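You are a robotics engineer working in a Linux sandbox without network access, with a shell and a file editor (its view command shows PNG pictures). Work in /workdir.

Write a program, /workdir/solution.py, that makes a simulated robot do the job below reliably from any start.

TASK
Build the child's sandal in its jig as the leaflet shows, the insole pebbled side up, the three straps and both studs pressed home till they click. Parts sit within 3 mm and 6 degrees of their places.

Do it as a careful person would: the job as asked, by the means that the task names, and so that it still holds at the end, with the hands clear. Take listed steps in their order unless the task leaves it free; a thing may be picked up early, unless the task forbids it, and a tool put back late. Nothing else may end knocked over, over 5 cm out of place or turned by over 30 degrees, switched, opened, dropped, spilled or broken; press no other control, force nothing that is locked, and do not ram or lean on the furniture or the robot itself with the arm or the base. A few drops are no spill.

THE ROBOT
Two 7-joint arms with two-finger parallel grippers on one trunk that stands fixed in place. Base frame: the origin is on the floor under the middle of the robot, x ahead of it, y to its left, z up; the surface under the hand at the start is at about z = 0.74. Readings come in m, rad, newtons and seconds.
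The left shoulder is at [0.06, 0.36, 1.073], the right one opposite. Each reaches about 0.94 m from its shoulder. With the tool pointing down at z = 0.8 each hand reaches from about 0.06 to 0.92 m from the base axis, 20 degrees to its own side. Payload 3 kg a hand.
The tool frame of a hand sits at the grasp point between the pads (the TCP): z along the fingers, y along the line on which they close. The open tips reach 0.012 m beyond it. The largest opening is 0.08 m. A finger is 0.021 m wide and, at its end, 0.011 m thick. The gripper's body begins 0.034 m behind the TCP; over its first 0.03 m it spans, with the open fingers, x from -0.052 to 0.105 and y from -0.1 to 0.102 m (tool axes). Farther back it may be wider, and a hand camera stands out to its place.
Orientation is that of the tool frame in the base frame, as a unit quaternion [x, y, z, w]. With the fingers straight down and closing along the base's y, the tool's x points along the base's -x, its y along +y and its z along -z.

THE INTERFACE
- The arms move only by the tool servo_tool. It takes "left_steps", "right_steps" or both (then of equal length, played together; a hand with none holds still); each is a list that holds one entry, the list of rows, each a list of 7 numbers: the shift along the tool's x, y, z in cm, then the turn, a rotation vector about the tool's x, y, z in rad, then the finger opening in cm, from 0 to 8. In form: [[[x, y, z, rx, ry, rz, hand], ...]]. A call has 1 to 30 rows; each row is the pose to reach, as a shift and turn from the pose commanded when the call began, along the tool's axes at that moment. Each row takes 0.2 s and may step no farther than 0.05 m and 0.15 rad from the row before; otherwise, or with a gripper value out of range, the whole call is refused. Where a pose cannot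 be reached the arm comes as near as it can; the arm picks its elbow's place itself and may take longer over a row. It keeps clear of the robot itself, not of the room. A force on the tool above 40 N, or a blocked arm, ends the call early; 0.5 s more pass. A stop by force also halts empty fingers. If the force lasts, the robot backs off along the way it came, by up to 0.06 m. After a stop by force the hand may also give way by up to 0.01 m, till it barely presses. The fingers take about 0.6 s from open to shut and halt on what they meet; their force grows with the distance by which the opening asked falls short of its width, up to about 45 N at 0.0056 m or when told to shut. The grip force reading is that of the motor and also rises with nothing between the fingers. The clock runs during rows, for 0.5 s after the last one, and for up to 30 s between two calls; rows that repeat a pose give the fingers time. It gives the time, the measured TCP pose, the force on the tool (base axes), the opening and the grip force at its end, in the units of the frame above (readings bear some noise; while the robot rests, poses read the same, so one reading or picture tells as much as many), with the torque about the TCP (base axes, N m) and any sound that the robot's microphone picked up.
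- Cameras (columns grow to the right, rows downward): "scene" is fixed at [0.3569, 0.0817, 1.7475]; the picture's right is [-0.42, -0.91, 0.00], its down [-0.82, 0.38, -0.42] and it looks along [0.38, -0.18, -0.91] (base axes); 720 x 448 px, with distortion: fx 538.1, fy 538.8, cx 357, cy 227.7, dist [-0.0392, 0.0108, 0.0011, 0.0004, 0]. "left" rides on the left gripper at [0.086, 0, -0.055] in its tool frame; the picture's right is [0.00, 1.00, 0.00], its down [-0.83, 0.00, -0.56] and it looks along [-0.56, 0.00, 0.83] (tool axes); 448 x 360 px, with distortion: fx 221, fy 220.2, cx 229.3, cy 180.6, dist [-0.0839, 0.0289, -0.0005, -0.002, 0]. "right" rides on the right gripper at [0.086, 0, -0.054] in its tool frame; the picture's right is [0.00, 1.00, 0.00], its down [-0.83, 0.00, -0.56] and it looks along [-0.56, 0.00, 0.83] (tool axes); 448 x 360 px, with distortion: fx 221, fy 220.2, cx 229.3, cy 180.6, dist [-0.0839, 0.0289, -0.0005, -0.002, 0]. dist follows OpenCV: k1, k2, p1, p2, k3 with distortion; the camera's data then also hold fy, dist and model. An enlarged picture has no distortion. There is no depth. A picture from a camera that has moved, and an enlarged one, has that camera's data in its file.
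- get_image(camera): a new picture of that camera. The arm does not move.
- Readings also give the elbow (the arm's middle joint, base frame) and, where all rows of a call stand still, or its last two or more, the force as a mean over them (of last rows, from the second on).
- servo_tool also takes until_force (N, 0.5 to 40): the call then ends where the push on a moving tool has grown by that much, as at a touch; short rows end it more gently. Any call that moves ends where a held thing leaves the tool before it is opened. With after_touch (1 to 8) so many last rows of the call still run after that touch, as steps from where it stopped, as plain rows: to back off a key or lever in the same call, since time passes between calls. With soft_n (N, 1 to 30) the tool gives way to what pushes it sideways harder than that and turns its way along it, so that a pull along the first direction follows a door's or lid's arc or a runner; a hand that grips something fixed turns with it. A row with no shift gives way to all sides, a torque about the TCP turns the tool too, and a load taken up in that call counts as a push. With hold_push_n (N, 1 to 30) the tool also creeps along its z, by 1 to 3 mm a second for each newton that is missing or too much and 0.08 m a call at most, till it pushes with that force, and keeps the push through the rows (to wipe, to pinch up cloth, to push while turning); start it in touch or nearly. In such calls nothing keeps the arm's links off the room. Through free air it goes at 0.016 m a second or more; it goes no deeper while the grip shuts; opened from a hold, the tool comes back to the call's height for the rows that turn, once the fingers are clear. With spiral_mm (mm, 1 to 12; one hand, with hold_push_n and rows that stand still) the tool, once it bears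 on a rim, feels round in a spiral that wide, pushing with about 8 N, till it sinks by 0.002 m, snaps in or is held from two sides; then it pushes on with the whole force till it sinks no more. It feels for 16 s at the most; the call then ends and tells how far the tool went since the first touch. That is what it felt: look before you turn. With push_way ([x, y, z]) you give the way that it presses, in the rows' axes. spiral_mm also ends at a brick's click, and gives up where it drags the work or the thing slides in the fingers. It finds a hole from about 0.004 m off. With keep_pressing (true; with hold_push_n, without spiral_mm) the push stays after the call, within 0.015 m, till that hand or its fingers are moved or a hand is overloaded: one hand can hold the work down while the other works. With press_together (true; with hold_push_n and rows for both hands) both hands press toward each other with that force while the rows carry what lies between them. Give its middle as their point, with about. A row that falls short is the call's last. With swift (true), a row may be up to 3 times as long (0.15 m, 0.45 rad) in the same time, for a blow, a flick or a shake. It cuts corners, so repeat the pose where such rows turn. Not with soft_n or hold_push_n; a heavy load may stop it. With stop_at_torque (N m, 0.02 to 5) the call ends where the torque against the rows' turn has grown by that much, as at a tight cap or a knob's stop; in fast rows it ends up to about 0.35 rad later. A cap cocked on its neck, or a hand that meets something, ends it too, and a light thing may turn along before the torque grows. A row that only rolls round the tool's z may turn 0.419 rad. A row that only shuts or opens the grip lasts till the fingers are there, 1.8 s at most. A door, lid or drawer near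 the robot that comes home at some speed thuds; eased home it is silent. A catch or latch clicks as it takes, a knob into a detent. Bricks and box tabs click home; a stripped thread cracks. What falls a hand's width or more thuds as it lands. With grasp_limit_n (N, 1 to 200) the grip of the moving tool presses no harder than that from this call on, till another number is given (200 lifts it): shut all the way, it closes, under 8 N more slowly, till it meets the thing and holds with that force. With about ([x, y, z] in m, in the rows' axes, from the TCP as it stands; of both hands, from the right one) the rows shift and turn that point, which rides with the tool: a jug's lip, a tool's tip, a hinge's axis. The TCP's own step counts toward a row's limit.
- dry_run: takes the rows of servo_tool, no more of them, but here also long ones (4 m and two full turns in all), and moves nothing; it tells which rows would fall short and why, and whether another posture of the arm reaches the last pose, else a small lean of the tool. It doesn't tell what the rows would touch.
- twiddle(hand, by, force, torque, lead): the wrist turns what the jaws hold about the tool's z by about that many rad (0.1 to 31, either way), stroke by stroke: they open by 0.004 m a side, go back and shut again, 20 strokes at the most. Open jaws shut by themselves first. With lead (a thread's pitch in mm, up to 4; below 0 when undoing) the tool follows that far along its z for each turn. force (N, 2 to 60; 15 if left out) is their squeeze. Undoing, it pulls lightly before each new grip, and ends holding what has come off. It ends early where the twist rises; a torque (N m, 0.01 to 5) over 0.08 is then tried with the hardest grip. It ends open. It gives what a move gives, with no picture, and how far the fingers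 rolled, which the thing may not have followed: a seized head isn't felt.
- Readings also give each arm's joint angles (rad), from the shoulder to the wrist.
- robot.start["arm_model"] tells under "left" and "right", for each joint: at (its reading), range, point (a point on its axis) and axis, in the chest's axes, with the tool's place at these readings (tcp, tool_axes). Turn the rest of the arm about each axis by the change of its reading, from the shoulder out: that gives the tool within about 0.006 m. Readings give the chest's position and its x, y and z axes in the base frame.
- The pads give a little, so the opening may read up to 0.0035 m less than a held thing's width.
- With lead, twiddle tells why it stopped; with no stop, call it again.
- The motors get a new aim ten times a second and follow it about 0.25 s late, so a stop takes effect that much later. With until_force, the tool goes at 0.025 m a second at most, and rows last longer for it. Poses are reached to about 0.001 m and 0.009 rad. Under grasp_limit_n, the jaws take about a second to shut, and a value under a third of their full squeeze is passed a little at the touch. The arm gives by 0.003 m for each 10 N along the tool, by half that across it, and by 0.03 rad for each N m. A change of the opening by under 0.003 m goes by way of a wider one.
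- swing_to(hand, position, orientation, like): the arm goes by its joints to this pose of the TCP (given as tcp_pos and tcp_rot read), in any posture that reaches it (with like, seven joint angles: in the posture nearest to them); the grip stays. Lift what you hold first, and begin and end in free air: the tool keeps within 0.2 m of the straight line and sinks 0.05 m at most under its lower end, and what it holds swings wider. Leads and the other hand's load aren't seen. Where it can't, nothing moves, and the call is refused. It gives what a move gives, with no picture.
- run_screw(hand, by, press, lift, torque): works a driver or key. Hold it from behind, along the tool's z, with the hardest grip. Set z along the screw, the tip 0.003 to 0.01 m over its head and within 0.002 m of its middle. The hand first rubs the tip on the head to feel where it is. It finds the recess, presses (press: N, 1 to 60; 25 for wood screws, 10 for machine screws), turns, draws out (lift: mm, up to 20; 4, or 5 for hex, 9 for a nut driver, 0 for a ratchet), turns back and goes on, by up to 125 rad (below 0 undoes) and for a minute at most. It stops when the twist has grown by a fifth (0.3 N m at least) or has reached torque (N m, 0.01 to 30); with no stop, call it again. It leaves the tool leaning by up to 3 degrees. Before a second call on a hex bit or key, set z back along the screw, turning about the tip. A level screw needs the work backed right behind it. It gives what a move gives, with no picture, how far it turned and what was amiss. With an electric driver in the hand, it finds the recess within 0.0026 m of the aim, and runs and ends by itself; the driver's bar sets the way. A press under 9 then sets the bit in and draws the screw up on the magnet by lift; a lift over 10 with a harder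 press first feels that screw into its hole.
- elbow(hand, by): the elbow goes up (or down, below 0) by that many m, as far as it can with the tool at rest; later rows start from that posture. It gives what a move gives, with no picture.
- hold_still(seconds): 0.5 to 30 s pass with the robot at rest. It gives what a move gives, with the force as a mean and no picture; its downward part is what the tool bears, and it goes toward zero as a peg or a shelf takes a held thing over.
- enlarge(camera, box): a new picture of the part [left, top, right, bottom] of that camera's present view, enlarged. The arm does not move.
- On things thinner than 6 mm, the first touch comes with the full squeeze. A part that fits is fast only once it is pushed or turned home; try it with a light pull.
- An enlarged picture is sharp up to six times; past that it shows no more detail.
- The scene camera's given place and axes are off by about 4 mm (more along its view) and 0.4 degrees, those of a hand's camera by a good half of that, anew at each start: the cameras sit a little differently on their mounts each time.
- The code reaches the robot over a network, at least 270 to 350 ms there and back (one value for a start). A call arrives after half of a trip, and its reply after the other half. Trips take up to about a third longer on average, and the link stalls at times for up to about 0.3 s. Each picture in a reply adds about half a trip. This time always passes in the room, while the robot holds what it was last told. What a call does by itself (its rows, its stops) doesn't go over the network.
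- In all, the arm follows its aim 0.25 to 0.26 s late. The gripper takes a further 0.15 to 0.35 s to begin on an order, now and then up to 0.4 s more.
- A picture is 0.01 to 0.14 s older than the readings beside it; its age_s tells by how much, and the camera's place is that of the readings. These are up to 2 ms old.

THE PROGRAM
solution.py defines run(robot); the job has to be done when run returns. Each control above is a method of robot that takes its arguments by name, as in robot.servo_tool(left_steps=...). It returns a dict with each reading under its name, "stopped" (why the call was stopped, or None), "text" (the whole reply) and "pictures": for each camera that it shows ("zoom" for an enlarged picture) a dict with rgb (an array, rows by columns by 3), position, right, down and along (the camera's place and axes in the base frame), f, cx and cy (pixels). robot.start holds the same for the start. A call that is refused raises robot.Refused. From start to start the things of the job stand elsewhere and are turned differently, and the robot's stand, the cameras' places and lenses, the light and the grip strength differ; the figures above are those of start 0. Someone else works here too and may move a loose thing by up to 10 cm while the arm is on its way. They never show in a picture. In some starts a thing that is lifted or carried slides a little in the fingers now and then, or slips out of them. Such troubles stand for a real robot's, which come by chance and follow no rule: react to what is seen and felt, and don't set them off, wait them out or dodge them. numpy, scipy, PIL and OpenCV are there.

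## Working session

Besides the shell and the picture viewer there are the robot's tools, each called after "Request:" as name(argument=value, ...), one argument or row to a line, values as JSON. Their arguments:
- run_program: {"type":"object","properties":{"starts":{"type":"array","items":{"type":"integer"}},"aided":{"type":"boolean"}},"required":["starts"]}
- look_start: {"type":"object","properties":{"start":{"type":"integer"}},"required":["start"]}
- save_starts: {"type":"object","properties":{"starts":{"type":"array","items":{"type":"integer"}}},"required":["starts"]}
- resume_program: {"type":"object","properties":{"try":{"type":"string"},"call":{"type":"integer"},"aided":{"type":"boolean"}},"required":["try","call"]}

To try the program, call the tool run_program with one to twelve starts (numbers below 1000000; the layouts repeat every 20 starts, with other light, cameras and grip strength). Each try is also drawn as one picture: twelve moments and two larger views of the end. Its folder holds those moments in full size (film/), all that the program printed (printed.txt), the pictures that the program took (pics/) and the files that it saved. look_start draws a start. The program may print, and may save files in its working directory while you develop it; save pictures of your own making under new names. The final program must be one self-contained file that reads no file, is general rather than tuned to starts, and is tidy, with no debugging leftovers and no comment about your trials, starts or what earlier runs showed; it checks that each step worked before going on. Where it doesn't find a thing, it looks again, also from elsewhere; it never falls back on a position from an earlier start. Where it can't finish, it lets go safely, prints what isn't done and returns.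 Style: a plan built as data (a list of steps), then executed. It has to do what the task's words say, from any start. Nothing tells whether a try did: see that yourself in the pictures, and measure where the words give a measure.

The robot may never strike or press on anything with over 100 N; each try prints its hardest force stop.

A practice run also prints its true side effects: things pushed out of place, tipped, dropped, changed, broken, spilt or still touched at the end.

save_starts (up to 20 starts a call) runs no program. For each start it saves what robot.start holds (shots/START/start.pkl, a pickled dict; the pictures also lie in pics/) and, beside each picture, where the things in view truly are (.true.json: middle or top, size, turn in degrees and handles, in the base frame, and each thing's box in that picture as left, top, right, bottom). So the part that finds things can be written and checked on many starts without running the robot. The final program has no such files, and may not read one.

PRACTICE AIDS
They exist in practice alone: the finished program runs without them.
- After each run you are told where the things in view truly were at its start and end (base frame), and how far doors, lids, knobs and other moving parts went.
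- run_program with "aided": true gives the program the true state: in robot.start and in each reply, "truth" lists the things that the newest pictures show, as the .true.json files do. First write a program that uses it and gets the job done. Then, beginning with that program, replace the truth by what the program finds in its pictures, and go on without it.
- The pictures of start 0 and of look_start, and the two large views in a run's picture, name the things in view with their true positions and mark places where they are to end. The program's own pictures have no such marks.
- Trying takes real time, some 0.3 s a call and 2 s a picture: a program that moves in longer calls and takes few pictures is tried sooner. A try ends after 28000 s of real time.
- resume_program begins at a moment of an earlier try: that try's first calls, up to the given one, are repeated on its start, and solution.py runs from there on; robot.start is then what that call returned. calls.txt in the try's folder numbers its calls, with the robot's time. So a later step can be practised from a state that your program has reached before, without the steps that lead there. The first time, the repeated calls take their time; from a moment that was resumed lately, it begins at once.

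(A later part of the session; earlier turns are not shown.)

```bash
cd /workdir && ls && wc -l src/*.py dev/*.py && cat mk.sh && cat src/10_geometry.py src/40_arms.py
```

```text
dev
dev.txt
mk.sh
mont.py
pics
runs
sheet.py
shots
solution.py
src
start0
tab.py
    81 src/10_geometry.py
   264 src/20_shapes.py
   386 src/30_vision.py
   161 src/40_arms.py
   380 src/50_planning.py
   230 src/60_bench.py
   462 src/70_building.py
    43 src/80_plan.py
    15 dev/c1.py
    17 dev/c2.py
    17 dev/c3.py
    20 dev/c4.py
    23 dev/c5.py
    36 dev/c6.py
    19 dev/cal_r.py
    10 dev/calls.py
    30 dev/col.py
     8 dev/col2.py
    18 dev/e1.py
    17 dev/e2.py
    29 dev/e3.py
    11 dev/e4.py
   229 dev/ed.py
    26 dev/f3.py
    18 dev/f4.py
    19 dev/f4b.py
    20 dev/f5.py
    82 dev/fit.py
    26 dev/g1.py
    24 dev/g2.py
    13 dev/g3.py
    25 dev/g4.py
    19 dev/g5.py
    13 dev/g6.py
     9 dev/g7.py
    14 dev/g8.py
    80 dev/hooks.py
    18 dev/kin.py
    72 dev/lib0.py
    23 dev/load.py
    12 dev/m1.py
    16 dev/m2.py
    19 dev/m3.py
    10 dev/m4.py
    11 dev/m5.py
    14 dev/m6.py
    27 dev/mc.py
    11 dev/mc2.py
    15 dev/mc3.py
    19 dev/r1.py
     9 dev/r2.py
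    11 dev/r3.py
     5 dev/r4.py
    17 dev/rel.py
    56 dev/rp.py
    17 dev/s1.py
    69 dev/shapes.py
  2007 dev/sol.py
     8 dev/sub.py
    13 dev/t1.py
    11 dev/t2.py
    37 dev/t3.py
    22 dev/t4.py
    13 dev/t5.py
    13 dev/t6.py
    15 dev/t7.py
    15 dev/t8.py
    13 dev/t9.py
     4 dev/v1.py
    18 dev/vw.py
    24 dev/x1.py
    16 dev/x2.py
    27 dev/x_drop.py
    15 dev/x_open.py
    31 dev/x_side.py
  5647 total
#!/bin/bash
cd /workdir; cat src/*.py > solution.py; if [ "$1" != final ]; then cat dev/hooks.py >> solution.py; fi; if [ -n "$2" ]; then cat $2 >> solution.py; fi; python3 -c "import solution"
"""Builds the child's sandal in its jig, following the leaflet.

The job is the list PLAN at the end of this file. Every part is found by fitting its shape to
pictures from the hand cameras, gripped in a way that suits both where it lies and where it goes,
measured again in the fingers, set in under a force guard and checked before the next step.

Lengths are millimetres, angles degrees unless marked, poses 4 x 4 matrices in the base frame.
"""
import itertools
import re
from dataclasses import dataclass, replace

import cv2
import numpy as np
from scipy import fft, ndimage
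from scipy.spatial.transform import Rotation

X, Y, Z = np.eye(3)
TABLE = 740.0
HANDS = ("left", "right")


class Trouble(Exception):
    """A step did not go as expected."""


# ---------------------------------------------------------------- poses

def unit(v):
    return v / (np.linalg.norm(v, axis=-1, keepdims=True) + 1e-12)


def pose(position=(0, 0, 0), rotation=np.eye(3)):
    out = np.eye(4)
    out[:3, :3], out[:3, 3] = rotation, position
    return out


def shift(x=0.0, y=0.0, z=0.0):
    return pose((x, y, z))


def turn(axis, degrees):
    return pose(rotation=Rotation.from_rotvec(np.multiply(axis, degrees), degrees=True).as_matrix())


def inv(T):
    return np.linalg.inv(T)


def apply(T, points):
    """Moves points by one pose, or by each of a stack of poses."""
    points = np.asarray(points, float)
    if T.ndim == 2:
        return points @ T[:3, :3].T + T[:3, 3]
    return points @ T[:, :3, :3].transpose(0, 2, 1) + T[:, None, :3, 3]


def rotvec(T):
    return Rotation.from_matrix(T[..., :3, :3]).as_rotvec()


def nudge(T, twist, about):
    """Shifts a pose by twist[:3] and turns it by twist[3:] (rad) about a point."""
    R = Rotation.from_rotvec(twist[3:]).as_matrix()
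    return pose(about + twist[:3] - R @ about, R) @ T


def angle(a, b):
    return np.degrees(np.arccos(np.clip(np.sum(unit(a) * unit(b), axis=-1), -1, 1)))


def aligned(a, b):
    """The shortest turn that takes direction a to direction b."""
    axis = np.cross(a, b)
    if np.linalg.norm(axis) < 1e-6:
        axis = np.cross(a, X if abs(a[0]) < 0.9 else Y)
    return turn(unit(axis), angle(a, b))


DOWN = turn(Y, 180)


# ---------------------------------------------------------------- arms

def between(keys, step, spin=6.5):
    """Poses that lead through the keys in steps of at most so many mm and degrees."""
    path = []
    for a, b in zip(keys, keys[1:]):
        move, roll = b[:3, 3] - a[:3, 3], rotvec(b @ inv(a))
        count = int(max(np.linalg.norm(move) / step, np.degrees(np.linalg.norm(roll)) / spin)) + 1
        path += [nudge(a, np.r_[move, roll] * (k + 1) / count, a[:3, 3]) for k in range(count)]


class Arm:
    """One arm's kinematics, worked out for many postures at a time."""

    def __init__(self, model, chest):
        self.zero = np.array(model["at"])
        self.low, self.high = (np.array(model["range"]) + (0.15, -0.15)).T
        self.low[3], self.low[5] = 0.68, -0.1
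        self.points = apply(chest, 1000 * np.array(model["point"]))
        self.axes = unit(np.array(model["axis"])) @ chest[:3, :3].T
        self.tool = chest @ pose(1000 * np.array(model["tcp"]), np.array(model["tool_axes"]).T)

    def forward(self, postures):
        """The tool's poses, a point on each joint's axis, and the axes."""
        moved = np.tile(np.eye(4), (len(postures), 1, 1))
        points, axes = [], []
        for point, axis, by in zip(self.points, self.axes, (postures - self.zero).T):
            points.append(moved[:, :3, :3] @ point + moved[:, :3, 3])
            axes.append(moved[:, :3, :3] @ axis)
            moved[:, :3, :3] = moved[:, :3, :3] @ Rotation.from_rotvec(by[:, None] * axis).as_matrix()
            moved[:, :3, 3] = points[-1] - moved[:, :3, :3] @ point
        return moved @ self.tool, np.stack(points, 1), np.stack(axes, 1)

    def solve(self, targets):
        """Elbow-up postures for tool poses, and the strain of each (infinite if out of reach)."""
        postures = np.tile(self.zero, (len(targets), 1))
        ahead, now = targets[:, :3, 3] - self.points[0], self.tool[:3, 3] - self.points[0]
        bearing = np.arctan2(ahead[:, 1], ahead[:, 0]) - np.arctan2(now[1], now[0])
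        postures[:, 0] += bearing * self.axes[0, 2]
        weights = np.array([1, 1, 1, 1, 1, 1, 8.0])
        for _ in range(22):
            tools, points, axes = self.forward(postures)
            error = np.c_[(targets - tools)[:, :3, 3] / 300, rotvec(targets @ inv(tools))]
            slopes = np.concatenate([np.cross(axes, tools[:, None, :3, 3] - points) / 300, axes], 2)
            slopes *= weights[:, None]
            normal = slopes @ slopes.transpose(0, 2, 1) + np.diag([1, 1, 4, 1, 1, 1, 1]) * 2e-3
            pull = slopes @ error[..., None]
            pull[:, 2, 0] -= 1e-3 * postures[:, 2]
            step = np.linalg.solve(normal, pull)[..., 0]
            postures += weights * step / np.maximum(1, np.abs(step).max(1, keepdims=True) / 0.4)
            postures[:, :6] = np.clip(postures[:, :6], self.low[:6], self.high[:6])
        middle = (self.low[6] + self.high[6]) / 2
        postures[:, 6] = (postures[:, 6] - middle + np.pi) % (2 * np.pi) - np.pi + middle
        spare = np.minimum(postures - self.low, self.high - postures)
        usable = (np.linalg.norm(error, axis=1) < 0.003) & (spare[:, 6] > 0.05)
        usable &= points[:, 5, 2] > TABLE + 130
        usable &= points[:, 6, 1] * np.sign(self.points[0, 1]) > -290
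        strain = np.clip(1 - spare / 0.4, 0, 1) ** 2 @ (1, 1, 1, 3, 1, 1, 1)
        return postures, np.where(usable, strain, np.inf)


class Hand:
    """Moves one arm and its fingers, and takes pictures with its camera."""

    def __init__(self, robot, readings, side):
        self.robot, self.readings, self.side = robot, readings, side
        chest = pose(1000 * np.array(readings["chest position"]), np.array(readings["chest axes"]).T)
        self.arm = Arm(readings["arm_model"][side], chest)
        self.camera = Camera(readings["pictures"][side], self.tool, self.opening)
        self.aim, self.asked = self.tool, 80.0
        self.clicks, self.load = 0, None
        outward = 1 if side == "left" else -1
        self.park = shift(380, 550 * outward, 1000) @ DOWN
        self.halfway = shift(560, 200 * outward, 950) @ DOWN

    @property
    def tool(self):
        return pose(1000 * np.array(self.readings[self.side + "_tcp_pos"]),
                    Rotation.from_quat(self.readings[self.side + "_tcp_rot"]).as_matrix())

    @property
    def opening(self):
        return 1000 * self.readings[self.side + "_opening"]

    @property
    def force(self):
        return np.array(self.readings[self.side + "_ft_force"])

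    @property
    def torque(self):
        return 1000 * np.array(self.readings[self.side + "_wrist_torque"])

    @property
    def posture(self):
        return np.array(self.readings[self.side + "_joint angles"])

    def call(self, control, **arguments):
        reply = getattr(self.robot, control)(**arguments)
        self.readings.update(reply)
        self.clicks += len(re.findall(r"heard:.*(?:snap|click)", reply["text"]))
        return reply

    def follow(self, path, **options):
        """Plays poses as rows. Gives the reason if it was stopped on the way."""
        while len(path):
            relative = inv(self.aim) @ path[:30]
            rows = np.c_[relative[:, :3, 3] / 10, rotvec(relative), np.full(len(relative), self.asked / 10)]
            count = np.cumprod(np.linalg.norm(rows[:, 3:6], axis=1) < 2.0).sum()
            stopped = self.call("servo_tool", **{self.side + "_steps": [rows[:count].tolist()]},
                                **options)["stopped"]
            if stopped:
                way = between([self.aim, *path[:count]], 0.1)
                self.aim = way[np.linalg.norm((way - self.tool)[:, :3, 3], axis=1).argmin()]
                return stopped
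            self.aim, path = path[count - 1], path[count:]
        return None

    def move(self, *keys, step=20.0):
        """Goes through the poses along straight lines, in free air."""
        stopped = self.follow(between([self.aim, *keys], step))
        if stopped:
            raise Trouble(f"the {self.side} hand was stopped ({stopped})")

    def swing(self, target, posture):
        """Goes by the joints, so that the arm ends in a known posture. Tells whether it could."""
        try:
            stopped = self.call("swing_to", hand=self.side, like=posture.tolist(),
                                position=(target[:3, 3] / 1000).tolist(),
                                orientation=Rotation.from_matrix(target[:3, :3]).as_quat().tolist())["stopped"]
        except self.robot.Refused:
            return False
        self.aim = self.tool if stopped else target
        if stopped:
            raise Trouble(f"the {self.side} hand was stopped ({stopped})")
        if self.load:
            self.call("hold_still", seconds=0.5)
        return True

    def feel(self, target, force, step=0.6):
        """Goes slowly toward a pose till it meets that force. Tells whether it did."""
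        return bool(self.follow(between([self.aim, target], step), until_force=force))

    def set_fingers(self, opening, **options):
        self.asked = float(np.clip(opening, 0, 80))
        self.follow(np.array([self.aim] * 2), **options)

    def look(self, point=None, radius=None):
        """A picture of a ball in the base frame, or of the whole view."""
        camera = self.camera
        corners = np.array([(0, 0), camera.size])
        if point is not None:
            local = apply(inv(self.tool @ camera.stated_mount), point)
            half = max(30, camera.f * radius * np.linalg.norm(local) / local[2] ** 2)
            half = np.minimum(half * camera.size / camera.size[1], camera.size / 2)
            middle = np.clip(camera.f * local[:2] / local[2] + camera.middle, half, camera.size - half)
            corners = np.array([middle - half, middle + half])
        reply = self.call("enlarge", camera=self.side, box=corners.astype(int).ravel().tolist())
        return View(camera, reply["pictures"]["zoom"], self.tool, self.opening)
```

```bash
cd /workdir && cat src/50_planning.py
```

```text
# ---------------------------------------------------------------- room for the hand

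# Boxes (low corner, high corner, spacing of test points) in the tool frame. For a finger, y
# counts outward from the face of its pad.
TIP = 12.0
FINGER = (((-9, 0, -6), (9, 13, TIP), 3.5), ((-11, 7, -15), (11, 20, -6), 5),
          ((-11, 11, -34), (11, 25.5, -15), 6))
BODY = (((-22, -102, -60), (22, 102, -34), 9), ((-32, -102, -145), (32, 102, -60), 13),
        ((-52, -17, -82), (-29, 17, -45), 9), ((60, -15, -90), (109, 15, -50), 9),
        ((-18, 44, -34), (18, 80, -25), 9), ((-18, -80, -34), (18, -44, -25), 9),
        ((-55, -55, -260), (55, 55, -100), 30))


def skin(boxes):
    """Points on the faces of boxes, but for those that face the wrist."""
    points = []
    for low, high, spacing in boxes:
        ticks = [np.linspace(a, b, int((b - a) / spacing) + 2) for a, b in zip(low, high)]
        grid = np.stack(np.meshgrid(*ticks), -1).reshape(-1, 3)
        points.append(grid[(grid[:, :2] == low[:2]).any(1) | (grid == high).any(1)])
    return np.vstack(points)


FINGER_SKIN, BODY_SKIN = skin(FINGER), skin(BODY)


def finger_points(width, gap):
    """Points of the room that the fingers sweep as they close by gap each on that width."""
    one = FINGER_SKIN + np.outer(width / 2 + gap * (FINGER_SKIN[:, 1] > 5), Y)
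    return np.vstack([one, one * (1, -1, 1)])


def fits_in_hand(points, width, spare=0):
    """Whether points in the tool frame stay out of the hand when the pads are that far apart."""
    folded = np.c_[points[:, 0], np.abs(points[:, 1]) - width / 2 - 2, points[:, 2]]
    return not any(((p > np.subtract(low, room)) & (p < np.add(high, room))).all(1).any()
                   for p, boxes, room in ((folded, FINGER, spare), (points, BODY, 3 + 3 * spare))
                   for low, high, _ in boxes)


def way_out(kind, at, tool, width, upward=Z):
    """The move that takes open fingers clear of a part: upward, or backward if they would catch."""
    cloud = apply(inv(tool) @ at, kind.mesh.cloud)
    if all(fits_in_hand(cloud - rise * upward @ tool[:3, :3], width) for rise in range(3, 40, 3)):
        return pose(12 * upward)
    return pose(-25 * tool[:3, 2])


class Relief:
    """A height map of the bench with some (mesh, pose) things on it, in 1 mm cells. `snags` are
    tool poses at which a grasp failed although the map showed room for it."""
    CORNER, SIZE = np.array([150, -750]), (1100, 1500)

    def __init__(self, things, snags):
        heights = np.full(self.SIZE, TABLE, np.float32)
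        tris = np.vstack([np.zeros((0, 3, 3))] + [apply(at, m.points)[m.faces] for m, at in things])
        tris = tris[np.argsort(tris[..., 2].max(1))]
        cells = np.rint(tris[..., :2] - self.CORNER).astype(np.int32)[..., ::-1].copy()
        for corners, top in zip(cells, tris[..., 2].max(1).tolist()):
            cv2.fillConvexPoly(heights, corners, top)
        self.maps, self.snags = {0: heights}, snags

    def grown(self, margin):
        if margin not in self.maps:
            disc = cv2.getStructuringElement(cv2.MORPH_ELLIPSE if margin < 8 else cv2.MORPH_RECT,
                                             (2 * margin + 1,) * 2)
            self.maps[margin] = cv2.dilate(self.maps[0], disc)
        return self.maps[margin]

    def headroom(self, poses, points, margin):
        """For each pose, how far the points stay above all that lies within margin of them."""
        room = [np.zeros(0)]
        for first in range(0, len(poses), 500):
            world = apply(poses[first:first + 500], points)
            cells = np.clip(world[..., :2] - self.CORNER + 0.5, 0, np.subtract(self.SIZE, 1)).astype(int)
            room.append((world[..., 2] - self.grown(margin)[cells[..., 0], cells[..., 1]]).min(1))
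        return np.concatenate(room)


# ---------------------------------------------------------------- grasps

@dataclass
class Grasp:
    """A tool pose in a thing's own frame, the width between the pads, their skew against the
    thing's faces, how poor a hold it is, how awkward it is for setting the thing in, and how
    much the width may change as the thing turns between the pads."""
    tool: np.ndarray
    width: float
    skew: float = 0.0
    cost: float = 0.0
    awkward: float = 0.0
    slack: float = 0.0

    def holds(self, opening):
        return max(self.width - 4.5 - self.slack, 0.8) < opening < self.width + 2.5 + self.slack


LEANS, HALF_ROUND = range(-50, 51, 10), range(-90, 91, 10)
ALL_ROUND, FINELY_ROUND = range(-180, 180, 10), range(-180, 180, 5)
ACROSS_X, ACROSS_Y, ACROSS_Z = [turn(Z, 90)], [np.eye(4)], [turn(X, 90)]
EITHER_WAY = [np.eye(4), turn(Z, 180)]


def pinches(point, frames, width, bites, leans=LEANS, skews=(0,), cost=0.0, awkward=0.0):
    """Grasps round a point. The pads close along the y of a frame, and the hand leans about that
    line or is skewed out of square. `bites` maps how far the tips go past the point to a cost."""
    grasps = []
    for frame, bite, lean, skew in itertools.product(frames, bites, leans, skews):
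        anchor = (-4.5 * np.clip(np.sin(np.radians(2 * lean)) * 1.5, -1, 1), 0,
                  TIP - bite - width / 2 * abs(np.sin(np.radians(skew))))
        tool = pose(point) @ frame @ DOWN @ turn(Y, lean) @ turn(X, skew) @ pose(np.negative(anchor))
        grasps.append(Grasp(tool, width, skew, cost + bites[bite] + abs(skew) / 2.5, awkward))
    return grasps


def insert_grasps(frames, width, **options):
    return pinches((0, 0, INSERT / 2), frames, width, {5.5: 0, 3.3: 1, 0.6: 3}, HALF_ROUND, **options)


def face_grasps(rim, leans=(0,)):
    """For an insert that stands on its edge: by its two faces, near the top."""
    return pinches((0, rim - 4, INSERT / 2), [turn(X, -90)], INSERT, {4: 0, 1: 2}, leans, cost=2, awkward=30)


def arch_grasps(name):
    """By the edges of the band at or beside its crown, or by one leg."""
    height, width = POST_FOOT[name] - 4.5, BAND_WIDTH[name]
    crown = pinches((0, 0, height), ACROSS_X, width, {11: 0, 7: 2}, skews=(0, 6, -6, 12, -12))
    beside = [pinches((0, y, height - y * y / 110), ACROSS_X, width, {10: 0, 6: 2}, cost=abs(y) / 4,
                      awkward=10 * (abs(y) > 10)) for y in (-18, -8, 8, 18)]
    legs = [pinches((0, HALF_SPAN[name], z), EITHER_WAY, 3.6, {5: 0, 0: 1}, range(70, 300, 10), cost=3)
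            for z in (0, -5)]
    return sum(beside + legs, crown)


def stud_grasps(width):
    return [*pinches((0, 0, 4.5), ACROSS_Y, width, {6: 0, 3.7: 0.3, 2: 1.3, 1: 2}, FINELY_ROUND),
            *pinches((0, 0, 6), ACROSS_Z, 13, {4: 0}, (0,), cost=4, awkward=30)]


GRASPS = {
    "sole": pinches((-18, 3.95, 9), EITHER_WAY, 58.3, {6: 0, 1: 2}),
    "insole": [*pinches((-18, 3.95, 3.6), EITHER_WAY, 50.3, {5.2: 0, 2.9: 1, 0.3: 3}),
               *pinches((-52, 1, 3.6), EITHER_WAY, 48.7, {2.9: 1, 0.3: 3}, range(140, 221, 20))],
    "cushion": [*insert_grasps(ACROSS_X, 30, skews=(0, 5, -5, 8, -8)),
                *insert_grasps(ACROSS_Y, 46, cost=0.5)],
    "shank": [*insert_grasps(ACROSS_Y, 16), *insert_grasps(ACROSS_X, 56, cost=1.5),
              *face_grasps(8, LEANS)],
    "ring": [*insert_grasps(ACROSS_Y, 31.1), *face_grasps(15.5)],
    "core": [*insert_grasps(ACROSS_Y, 17), *face_grasps(8.5)],
    "toe strap": arch_grasps("toe strap"),
    "instep strap": arch_grasps("instep strap"),
    "heel strap": [*pinches((0, 0, 24), EITHER_WAY, 65.8, {9: 0}, ALL_ROUND),
                   *pinches((3, 0, 30), EITHER_WAY, 65.8, {4: 1.5}, ALL_ROUND),
                   *pinches((0, 0, 0), EITHER_WAY, 65.8, {6: 2}, ALL_ROUND, awkward=30),
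                   *pinches((-46.7, 0, 38.6), ACROSS_X, 3.8, {5: 2}, ALL_ROUND, awkward=30),
                   *pinches((-46.7, 0, 38.6), [turn(X, 90)], 16.1, {5: 2}, ALL_ROUND, awkward=30),
                   *(grasp for y in (31, -31) for z, awkward in ((24, 3), (0, 30)) for grasp in
                     pinches((0, y, z), EITHER_WAY, 3.8, {9: 2}, ALL_ROUND, awkward=awkward))],
    "pink stud": stud_grasps(19),
    "yellow stud": stud_grasps(22),
}
GRASPS = {name: [g for g in grasps
                 if fits_in_hand(apply(inv(g.tool), KINDS[name].mesh.cloud), g.width)]
          for name, grasps in GRASPS.items()}
PICK_GAP, TIGHT_GAPS = 4.0, (4.0, 2.0, 1.2)
LONG_PARTS = ("sole", "insole")


def rough_grasps(name, at):
    """Grasps good enough to lift a thing out of a tight spot: wherever pads that come from above
    would meet it on two opposite sides."""
    mesh, grasps = KINDS[name].mesh, []
    for yaw, lean, skew in itertools.product(range(0, 180, 10), range(-45, 46, 15), (0, 15, -15)):
        frame = pose(apply(at, mesh.centre)) @ turn(Z, yaw) @ DOWN @ turn(Y, lean) @ turn(X, skew)
        frame = inv(at) @ frame
        cloud = apply(inv(frame), mesh.cloud)
        for x in np.linspace(-1, 1, 9) * min(0.45 * np.ptp(cloud[:, 0]), 50):
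            strip = cloud[np.abs(cloud[:, 0] - x) < 9]
            low, high = strip[:, 1].min(initial=99), strip[:, 1].max(initial=-99)
            inner = strip[np.abs(strip[:, 0] - x) < 7]
            sides = [inner[np.abs(inner[:, 1] - y) < 0.6] for y in (low, high)]
            if high - low > 76 or not all(map(len, sides)):
                continue
            first, second = (np.array([side[:, 0].mean(), side[:, 2].min()]) for side in sides)
            askew = np.linalg.norm(first - second) / (high - low)
            for bite, cost in ((6.5, 0), (4, 1), (2, 3)) if askew < 0.6 else ():
                tool = shift(x, (low + high) / 2, max(first[1], second[1]) + bite - TIP)
                if fits_in_hand(cloud[:600] - tool[:3, 3], high - low):
                    cost += 6 * askew + (abs(first[0] - x) + abs(second[0] - x)) / 5 + abs(x) / 12
                    grasps += [Grasp(frame @ tool @ spin, np.ceil(high - low), cost=cost, slack=5)
                               for spin in EITHER_WAY]
    return grasps


class Access:
    """How well each hand can hold a thing at one pose: `cost` by hand, twin and grasp, and `lift`,
    how far above that pose the fingers must let go. More lift than `proud` rules a grasp out.
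    `best` is the cost with the best twin; `flush` is the same with no lift at all."""

    def __init__(self, hands, relief, grasps, poses, gap, proud=0.0):
        self.poses = poses
        self.tools = poses[:, None] @ np.array([g.tool for g in grasps])
        tilt = angle(self.tools[..., :3, 2], -Z)
        cost = np.where(tilt < (62 if gap >= 0 else 72), (tilt / 25) ** 2 + [g.cost / 2 for g in grasps], np.inf)
        for snag in relief.snags:
            turned = np.linalg.norm(rotvec((inv(snag) @ self.tools).reshape(-1, 4, 4)), axis=1)
            near = np.linalg.norm((self.tools - snag)[..., :3, 3], axis=-1) < 25
            cost += 6 * near * np.exp(-(turned.reshape(cost.shape) / 0.45) ** 2)
        self.lift = np.zeros(cost.shape)
        widths = np.array([g.width for g in grasps])
        margin = max(0, int(gap / 2))
        for width in np.unique(widths):
            live, fingers = np.isfinite(cost) & (widths == width), finger_points(width, gap)
            self.lift[live] = np.maximum(0.4 - relief.headroom(self.tools[live], fingers, margin), 0)
            live &= self.lift <= proud + 0.01
            tight = -relief.headroom(self.tools[live], fingers, 5) - self.lift[live]
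            cost[live] += np.clip(tight, 0, 3) / 3
        live = np.isfinite(cost) & (self.lift <= proud + 0.01)
        body = relief.headroom(self.tools[live], BODY_SKIN, 3 if 0 < gap < PICK_GAP else 7)
        self.lift[live] = np.maximum(self.lift[live], (1.5 if 0 < gap < PICK_GAP else 3) - body)
        cost += np.where(self.lift <= proud + 0.01, self.lift / 8, np.inf)
        live = self.clear = np.isfinite(cost)
        self.cost = np.array([cost] * len(hands))
        for number, hand in enumerate(hands):
            if live.any():
                self.cost[number][live] += hand.arm.solve(self.tools[live])[1]

    @property
    def best(self):
        return self.cost.min(1)

    @property
    def flush(self):
        return np.where(self.lift > 0.01, np.inf, self.cost).min(1)


@dataclass
class Carry:
    """One pick and one put. The grasp is in the frame of the thing as it was found, and `goal` is
    the look-alike of the asked pose that suits the arm. The fingers open by `gap` on each side.
    With an `onward` carry, the goal is in the air and the other hand takes the thing from there."""
    hand: Hand
    grasp: Grasp
    goal: np.ndarray
    final: bool
    gap: float = PICK_GAP
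    onward: "Carry" = None


def join(hands, grasps, at, pick, put, final):
    """The best carry from one Access to another."""
    hand, grasp = np.unravel_index(np.argmin(pick.best + put.best), pick.best.shape)
    first, second = pick.cost[hand, :, grasp].argmin(), put.cost[hand, :, grasp].argmin()
    twin = inv(at) @ pick.poses[first]
    return Carry(hands[hand], replace(grasps[grasp], tool=twin @ grasps[grasp].tool),
                 put.poses[second] @ inv(twin), final)


def shortlist(costs, cheapest, others):
    """Flat indices of the cheapest few of the finite costs, and of a spread of the others."""
    order = np.argsort(costs, axis=None)[:np.isfinite(costs).sum()]
    return sorted({*order[:cheapest], *order[::len(order) // others + 1]})


REGRASP_COST, HANDOVER_COST, DROP = 5.0, 6.0, 9.0
STANDOFF = shift(z=-100)


def hands_apart(first, second):
    """Whether two hands can come up to these grasps of one thing, and back off, without touching."""
    for one, other in ((first, second), (second, first)):
        points = np.vstack([BODY_SKIN, finger_points(one.width, PICK_GAP)])
        for own, theirs in ((0, 0), (20, 0), (0, 20), (50, 0), (0, 50)):
            relative = shift(z=theirs) @ inv(other.tool) @ one.tool @ shift(z=-own)
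            if not fits_in_hand(apply(relative, points), other.width + 4, 4):
                return False
    return True


def meeting(relief, kind, holders, spot):
    """The cost and pose of the best way for two (hand, grasp) to hold a thing above a spot."""
    left, right = (grasp.tool[:3, 2] for _, grasp in sorted(holders, key=lambda h: h[0].side))
    across = aligned(right - left, Y) @ pose(-kind.mesh.centre)
    poses = np.array([pose(spot + height * Z) @ turn(Z, yaw) @ turn(Y, roll) @ across
                      for height in (110, 170) for yaw in (-25, 0, 25) for roll in range(0, 360, 20)])
    cost = (poses[:, 2, 3] - spot[2]) / 100
    for hand, grasp in holders:
        tools = poses @ grasp.tool
        tilt = angle(tools[:, :3, 2], -Z)
        live = np.isfinite(cost) & (tilt < 105) & (relief.headroom(tools, BODY_SKIN[::3], 18) > 25)
        cost[~live] = np.inf
        if live.any():
            (near, strain), (back, more) = (hand.arm.solve(tools[live] @ by) for by in (np.eye(4), STANDOFF))
            cost[live] += np.where(np.abs(near - back).max(1) < 0.7, (strain + more + tilt[live] / 45) / 2, np.inf)
    return cost.min(), poses[cost.argmin()]


def plan_handover(hands, relief, name, at, pick, put, spot):
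    """The cost and first carry of the best way to the goal by way of both hands."""
    kind, grasps, pairs = KINDS[name], GRASPS[name], []
    for giver, taker in ((0, 1), (1, 0)):
        for a, b, twin in itertools.product(shortlist(pick.cost[giver], 10, 24),
                                            shortlist(put.cost[taker], 10, 14), kind.twins()):
            (_, first), (facing, second) = divmod(a, len(grasps)), divmod(b, len(grasps))
            onward = Carry(hands[taker], replace(grasps[second], tool=twin @ grasps[second].tool),
                           put.poses[facing] @ inv(twin), True)
            grasp = replace(grasps[first], tool=inv(at) @ pick.tools.reshape(-1, 4, 4)[a])
            pairs.append((pick.cost[giver].flat[a] + put.cost[taker].flat[b], hands[giver], grasp, onward))
    clear = (pair for pair in sorted(pairs, key=lambda pair: pair[0]) if hands_apart(pair[2], pair[3].grasp))
    best = np.inf, None
    for tried, (cost, hand, grasp, onward) in enumerate(itertools.islice(clear, 60)):
        if cost > best[0] or best[1] and tried > 20:
            break
        more, goal = meeting(relief, kind, [(hand, grasp), (onward.hand, onward.grasp)], spot)
        if cost + more < best[0]:
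            best = cost + more, Carry(hand, grasp, goal, False, onward=onward)
    return best


def plan_carry(hands, relief, name, at, goal, proud, resting_poses, middle):
    """The first carry on the best way to the goal: straight there, by way of resting poses, or
    from hand to hand above the middle of the bench."""
    kind, grasps, twins = KINDS[name], GRASPS[name], KINDS[name].twins()
    rolled = turn(Z, 0 if kind.turns else np.degrees(np.arctan2(at[2, 1], at[2, 0])))
    pick = Access(hands, relief, grasps, at @ rolled @ twins, PICK_GAP)
    put = Access(hands, relief, grasps, goal @ twins, 0, proud)
    put.cost += [grasp.awkward for grasp in grasps]
    ways = [((pick.best + put.best).min(), join(hands, grasps, at, pick, put, True))]
    if ways[0][0] > REGRASP_COST + 2 and np.isfinite(pick.best.min() + put.best.min()):
        stops = [Access(hands, relief, grasps, rest @ twins, PICK_GAP, DROP) for rest in resting_poses()]
        for stop in stops:
            stop.cost += stop.lift / 2
        arrive, leave = (np.array([getattr(stop, cost) for stop in stops]).reshape(-1, put.best.size)
                         for cost in ("best", "flush"))
        onward = (leave + put.best.ravel()).min(1)
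        for _ in range(2):
            onward = np.minimum(onward, [((arrive + row).min(1) + onward).min() + REGRASP_COST
                                         for row in leave])
        total = (arrive + pick.best.ravel()).min(1) + REGRASP_COST + onward
        if stops:
            ways.append((total.min(), join(hands, grasps, at, pick, stops[total.argmin()], False)))
        if kind.mesh.radius > 35:
            cost, carry = plan_handover(hands, relief, name, at, pick, put, middle)
            ways.append((cost + HANDOVER_COST, carry))
    cost, carry = min(ways, key=lambda way: way[0])
    return carry if np.isfinite(cost) else None


def plan_removal(hands, relief, name, at, spots):
    """The best carry that takes a thing to one of the spots, and levels it on the way if it can."""
    kind = KINDS[name]
    grasps = [replace(grasp, tool=twin @ grasp.tool, cost=grasp.cost - 2)
              for twin in kind.twins(step=30) for grasp in GRASPS[name]] + rough_grasps(name, at)
    righting = rotvec(aligned(at[:3, 2] * (np.sign(at[2, 2]) if kind.flips else 1), Z))
    tilt, rests, slants = np.degrees(np.linalg.norm(righting)), [], []
    for by in np.unique(np.minimum((0, 35, 55, 70) if kind.mesh.radius < 35 else (0, 45 * (tilt < 55)), tilt)):
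        attitude = turn(unit(righting), by) @ pose(rotation=at[:3, :3])
        rests += rest_at(kind, relief, spots, attitude, 45 if name in LONG_PARTS else 360)
        slants += [tilt - by] * (len(rests) - len(slants))
    for gap in TIGHT_GAPS if rests else ():
        costs = Access(hands, relief, grasps, at[None], gap).best.min(0)
        some = [grasps[k] for k in shortlist(costs, 30, 120)]
        if some:
            pick = Access(hands, relief, some, at[None], gap)
            put = Access(hands, relief, some, np.array(rests), PICK_GAP, DROP)
            put.cost += put.lift / 2 + np.clip(np.array(slants)[:, None] - 20, 0, 90) / 4
            if np.isfinite((pick.best + put.best).min()):
                return replace(join(hands, some, at, pick, put, False), gap=gap)
    return None


def rest_at(kind, relief, spots, attitude, swing=360):
    """Poses in which a thing stands on one of the spots in that attitude, facing various ways."""
    poses = np.array([pose(spot) @ turn(Z, yaw) @ attitude @ pose(-kind.mesh.centre)
                      for spot in spots for yaw in range(0, swing, 45)]).reshape(-1, 4, 4)
    poses[:, 2, 3] -= relief.headroom(poses, np.vstack([kind.mesh.points, kind.mesh.cloud]), 0)
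    return list(poses)
```

```bash
cd /workdir && cat src/60_bench.py src/80_plan.py
```

```text
# ---------------------------------------------------------------- keeping track of the bench

SURE, LIKELY = 0.5, 0.25
TRAVEL_HEIGHT, CARRY_HEIGHT, CLEARANCE = 85.0, 45.0, 15.0
BOARDS = {"strap board": (0, -220, 0), "sole board": (0, 225, 0)}
CALIBRATION = ((-90, 0, 220, 0), (0, 90, 370, 0), (90, 0, 220, 38), (0, -70, 190, -8),
               (-120, 0, 330, 38))
JIG_ENDS = ((-88, 0, 0), (88, 0, 0))
BARE_PLATE = [(x, y, 0) for x in (-100, -80, -60, 60, 80, 100) for y in (-56, 56)]
PARTS, CLUTTER = tuple(GRASPS), clutter_mesh()


class Bench:
    """Where things are, and the moves and pictures that keep that up to date."""

    def __init__(self, robot):
        readings = dict(robot.start)
        self.hands = [Hand(robot, readings, side) for side in HANDS]
        self.active = list(self.hands)
        self.places, self.first_seen, self.views, self.snags = {}, {}, {}, []

    def shapes(self, *left_out):
        return [(KINDS[name].mesh, at) for name, at in self.places.items() if name not in left_out]

    def relief(self, *left_out):
        clutter = [(CLUTTER, self.places["jig"])] if "jig" in self.places else []
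        return Relief(self.shapes(*left_out) + clutter, self.snags)

    def centre(self, name):
        return apply(self.places[name], KINDS[name].mesh.centre)

    # ------------------------------------------------------------ getting about

    def raised(self, hand, tools, relief):
        """The poses, lifted as far as it takes for the hand and its load to pass over everything."""
        points = np.vstack([BODY_SKIN[::3], finger_points(min(hand.opening, hand.asked), 8)[::5]])
        if hand.load:
            points = np.vstack([points, apply(hand.load.held, hand.load.kind.mesh.cloud[:300])])
        floor = TABLE + (CARRY_HEIGHT if hand.load else TRAVEL_HEIGHT)
        lift = np.maximum(CLEARANCE - relief.headroom(tools, points, 18),
                          floor - apply(tools, points)[..., 2].min(1))
        tools = tools.copy()
        tools[:, 2, 3] += np.maximum(lift, 0)
        return tools

    def glide(self, hand, target, detour=True):
        """Goes up, and over to the lowest safe point above the target."""
        relief = self.relief()
        start, end = self.raised(hand, np.array([hand.aim, target]), relief)
        postures = hand.arm.solve(np.array([start, end]))[0]
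        if np.abs(postures[0] - hand.posture).max() > 0.6:
            postures[0] = hand.posture
        path = hand.arm.forward(np.linspace(*postures, 40))[0]
        extra = max(0, (self.raised(hand, path, relief) - path)[:, 2, 3].max() - 4)
        if extra > 70 and detour:
            self.glide(hand, hand.halfway, False)
            return self.glide(hand, target, False)
        start, high = shift(z=extra) @ start, shift(z=extra) @ end
        if start[2, 3] > hand.aim[2, 3] + 3:
            hand.move(start, step=25)
        if not hand.swing(high, postures[1]):
            if detour:
                self.glide(hand, hand.halfway, False)
                return self.glide(hand, target, False)
            hand.move(*(shift(z=extra + 10) @ path[::3]), high, step=30)
        if extra > 3 and hand.feel(end, 10, 5):
            raise Trouble(f"the {hand.side} hand met something")

    def travel(self, hand, target):
        """Like glide, once the other hand is out of the way."""
        for other in self.active:
            if other is not hand:
                self.glide(other, other.park)
        self.active = [hand]
        return self.glide(hand, target)

    # ------------------------------------------------------------ looking

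    def vantage(self, point, distance, earlier=(), hands=None, name=None, pitches=(0, -20, 35)):
        """Brings a camera to a free, easy place to see a point from, unlike those of the earlier
        views and with the named thing in plain sight. Gives the hand, if one can."""
        relief, choices = self.relief(), []
        marks = apply(self.places[name], KINDS[name].mesh.cloud[:25]) if name else point[None]
        slants = np.array([33, 22, 44, 54])
        for pitch, hand in itertools.product(pitches, hands or self.hands):
            if pitch != pitches[0] and min(choice[0] for choice in choices) < 7:
                break
            mount = hand.camera.stated_mount[:3, 3]
            tools = np.array([pose(point) @ turn(Z, azimuth) @ DOWN @ turn(Y, pitch)
                              @ pose(apply(turn(Y, -slant), -distance * Z) - mount)
                              for azimuth in range(0, 360, 30) for slant in slants])
            tools = self.raised(hand, tools, relief)
            postures, strain = hand.arm.solve(tools)
            eyes = apply(tools, mount[None])[:, 0]
            cost = strain + 3 * np.linalg.norm(eyes - point, axis=1) / distance
            cost += np.tile(np.abs(slants - pitch - 33) / 12, 12) + 1.5 * (hand not in self.active)
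            cost += 0.25 * np.abs(postures - hand.posture).max(1)
            for view in earlier:
                cost += np.clip(90 - angle(tools[:, :3, 1], view.tool[:3, 1]), 0, 90) / 22
            for k in np.argsort(cost)[:12]:
                hidden = np.zeros(len(marks), bool)
                for mesh, at in self.shapes(name) if name else ():
                    hidden |= mesh.hides(apply(inv(at), eyes[k]), apply(inv(at), marks), 1.5)
                choices.append((cost[k] + 5 * hidden.mean(), hand, tools[k]))
        cost, hand, tool = min(choices, key=lambda choice: choice[0])
        if not np.isfinite(cost):
            return None
        self.travel(hand, tool)
        if hand.asked < 70:
            hand.set_fingers(80)
        return hand

    def look_twice(self, point, radius, earlier=(), name=None, distance=None):
        views = list(earlier)
        for _ in range(2):
            hand = self.vantage(point, distance or 160 + radius, views, name=name)
            views += [hand.look(point, radius)] if hand else []
        return views[len(earlier):]

    def supported(self, name, at, relief):
        """Whether a thing at this pose rests on something, and not inside the table."""
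        points = KINDS[name].mesh.points
        return (apply(at, points)[:, 2].min() > TABLE - 3
                and relief.headroom(at[None], np.vstack([points, KINDS[name].mesh.cloud]), 3)[0] < 4)

    def sightings(self, name, views, rejected=()):
        """Fits of a thing at the likely places in the views, the best first."""
        kind, others, relief = KINDS[name], self.shapes(name), self.relief(name)
        covered = self.shapes(name, *BOARDS) if kind.colour in ("grey", "steel", "black") else []
        guesses, fits = [], []
        for spot in likely_spots(kind, views, covered):
            showing = [v for v in views if v.inside(v.project(spot), 10)
                       and v.unhidden(spot[None], ())[0]]
            showing = sorted(showing, key=lambda view: pixel_size(view, spot))[:3]
            if showing and all(np.linalg.norm((spot - r)[:2]) > 20 for r in rejected):
                score = silhouette_search(kind, showing, spot, False, 1)[0][0]
                guesses.append((score * min(1, 0.7 * len(showing)), spot, showing))
        guesses.sort(key=lambda guess: -guess[0])
        for rank, tumbled in ((0, False), (1, False), (0, True), (2, False), (1, True), (3, False)):
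            if rank < len(guesses) and all(fit.grade < SURE for fit in fits):
                _, spot, showing = guesses[rank]
                fit = recognise(kind, showing, spot, others, tumbled)
                if self.supported(name, fit.pose, relief):
                    fits.append(fit)
        return sorted(fits, key=lambda fit: -fit.grade)

    def find_jig(self):
        """Finds the jig and the leaflet behind it, and measures both cameras' mounts on the jig."""
        jig, views, fits = KINDS["jig"], [], []
        for x, y in ((480, 170), (580, 230), (400, 300)):
            for hand, side in zip(self.hands, (1, -1)):
                self.glide(hand, shift(x, side * y, 1040) @ turn(Z, -15 * side) @ DOWN)
                views.append(hand.look())
            fits = [fit for fit in self.sightings("jig", views) if fit.grade > LIKELY]
            if fits:
                break
        if not fits:
            raise Trouble("the jig is not in sight")
        self.places["jig"] = fits[0].pose
        behind = self.centre("jig") + (290, 0, 120)
        self.places["leaflet"] = recognise(KINDS["leaflet"], views, behind).pose
        for hand in self.hands:
            views = []
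            for x, y, distance, pitch in CALIBRATION:
                if self.vantage(self.centre("jig") + (x, y, 0), distance, views[-4:], [hand], pitches=[pitch]):
                    views += [hand.look(end, 50) for end in apply(self.places["jig"], JIG_ENDS)]
            starts = [self.places["jig"] @ turn(Z, a) for a in (0, 180)]
            start = max((fit_at_rest(jig, at, views[2::3]) for at in starts), key=lambda f: f.grade)
            fit = refine(jig, start.pose, views, (), SLIDING, COARSE + FINE[2:], hand.camera)
            if np.median([grade or 0 for grade in fit.grades]) < SURE:
                raise Trouble(f"the {hand.side} camera shows no clear jig")
            self.places["jig"] = fit.pose
            hand.camera.balance(views, apply(fit.pose, BARE_PLATE))

    def survey(self):
        """Finds the boards and, roughly, every part."""
        jig, views, doubtful = self.places["jig"], [], []
        for x, y in ((-80, -260), (130, -260), (20, 0), (0, 225))[::-1 if self.active[0].side == "left" else 1]:
            views += self.look_twice(apply(jig, (x, y, 0)), 230, distance=320)
        for name, place in BOARDS.items():
            spot = apply(jig, place)
            near = sorted(views, key=lambda view: np.linalg.norm(view.project(spot) - view.size / 2))
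            self.places[name] = recognise(KINDS[name], near[:4], spot).pose
        for name in PARTS:
            fits = self.sightings(name, views)
            if fits and fits[0].grade > LIKELY:
                self.places[name] = fits[0].pose
            if not fits or fits[0].grade < SURE:
                doubtful.append(name)
        for name in doubtful:
            self.examine(name)

    def measure(self, name, earlier=()):
        """Fits a thing to two close pictures of its last known place. Tells whether it is there."""
        kind, others = KINDS[name], self.shapes(name)
        views = self.look_twice(self.centre(name), kind.mesh.radius + 14, earlier, name=name)
        self.views[name] = views
        if not views:
            return False
        fit = fit_at_rest(kind, self.places[name], views, others)
        for tumbled in (False, True):
            if fit.grade < SURE + 0.15 or not (fit.level or tumbled):
                fit = best_of(fit, recognise(kind, views, self.centre(name), others, tumbled))
        there = fit.grade >= SURE and self.supported(name, fit.pose, self.relief(name))
        if there:
            self.places[name] = fit.pose
            self.first_seen.setdefault(name, self.centre(name))
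        return there

    def examine(self, name):
        """Measures a thing; if it isn't where it was, searches ever more of the bench for it."""
        if name in self.places and (self.measure(name) or self.measure(name, self.views[name])):
            return
        jig = self.places["jig"]
        areas = [self.centre(name)] if name in self.places else []
        areas += [apply(jig, (x, y, 0)) for x, y in (
            (0, 0), (-80, -260), (130, -260), (0, 225), (0, -450), (-130, 0), (150, 330), (-100, 380))]
        rejected = []
        self.places.pop(name, None)
        for area in areas:
            for fit in self.sightings(name, self.look_twice(area, 220, distance=300), rejected)[:2]:
                if fit.grade > LIKELY:
                    self.places[name] = fit.pose
                    if self.measure(name):
                        return
                    rejected.append(self.centre(name))
                    del self.places[name]
        raise Trouble(f"the {name} is nowhere in sight")


# ---------------------------------------------------------------- the job

POCKET = Seat(entry=BED - POCKET_FLOOR, proud=11)
SOCKET = Seat(entry=TAB, lead_in=3.5, clicks=True)
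POST = Seat(entry=7, lead_in=2, clicks=True)

PLAN = [
    Fitting("sole", "jig", shift(), Seat(entry=10, lead_in=4)),
    Fitting("cushion", "sole", shift(*POCKETS["cushion"], POCKET_FLOOR), POCKET),
    Fitting("shank", "sole", shift(*POCKETS["shank"], POCKET_FLOOR), POCKET),
    Fitting("ring", "sole", shift(*POCKETS["ring"], POCKET_FLOOR), POCKET),
    Fitting("core", "ring", shift(), POCKET),
    Check(("cushion", "shank", "ring", "core")),
    Fitting("insole", "sole", shift(z=BED), Seat(entry=RIM - BED, proud=3)),
    Fitting("toe strap", "sole", shift(*SOCKETS["toe strap"], RIM), SOCKET),
    Fitting("instep strap", "sole", shift(*SOCKETS["instep strap"], RIM), SOCKET),
    Fitting("heel strap", "sole", shift(*SOCKETS["heel strap"], RIM), SOCKET),
    Fitting("pink stud", "toe strap", shift(z=POST_FOOT["toe strap"]), POST),
    Fitting("yellow stud", "instep strap", shift(z=POST_FOOT["instep strap"]), POST),
    Check(("sole", "insole", "toe strap", "instep strap", "heel strap", "pink stud", "yellow stud")),
]


def run(robot):
    builder = Builder(robot)
    bench = builder.bench
    try:
        bench.find_jig()
        bench.survey()
        for step in PLAN:
            if isinstance(step, Fitting):
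                builder.fit(step)
            else:
                builder.check(step)
        print("The sandal is built.")
    except Trouble as trouble:
        missing = [step.part for step in PLAN
                   if isinstance(step, Fitting) and step.part not in builder.done]
        print(f"Stopped, because {trouble}. Not done: {', '.join(missing)}.")
    for hand in bench.active:
        bench.glide(hand, hand.park)
```

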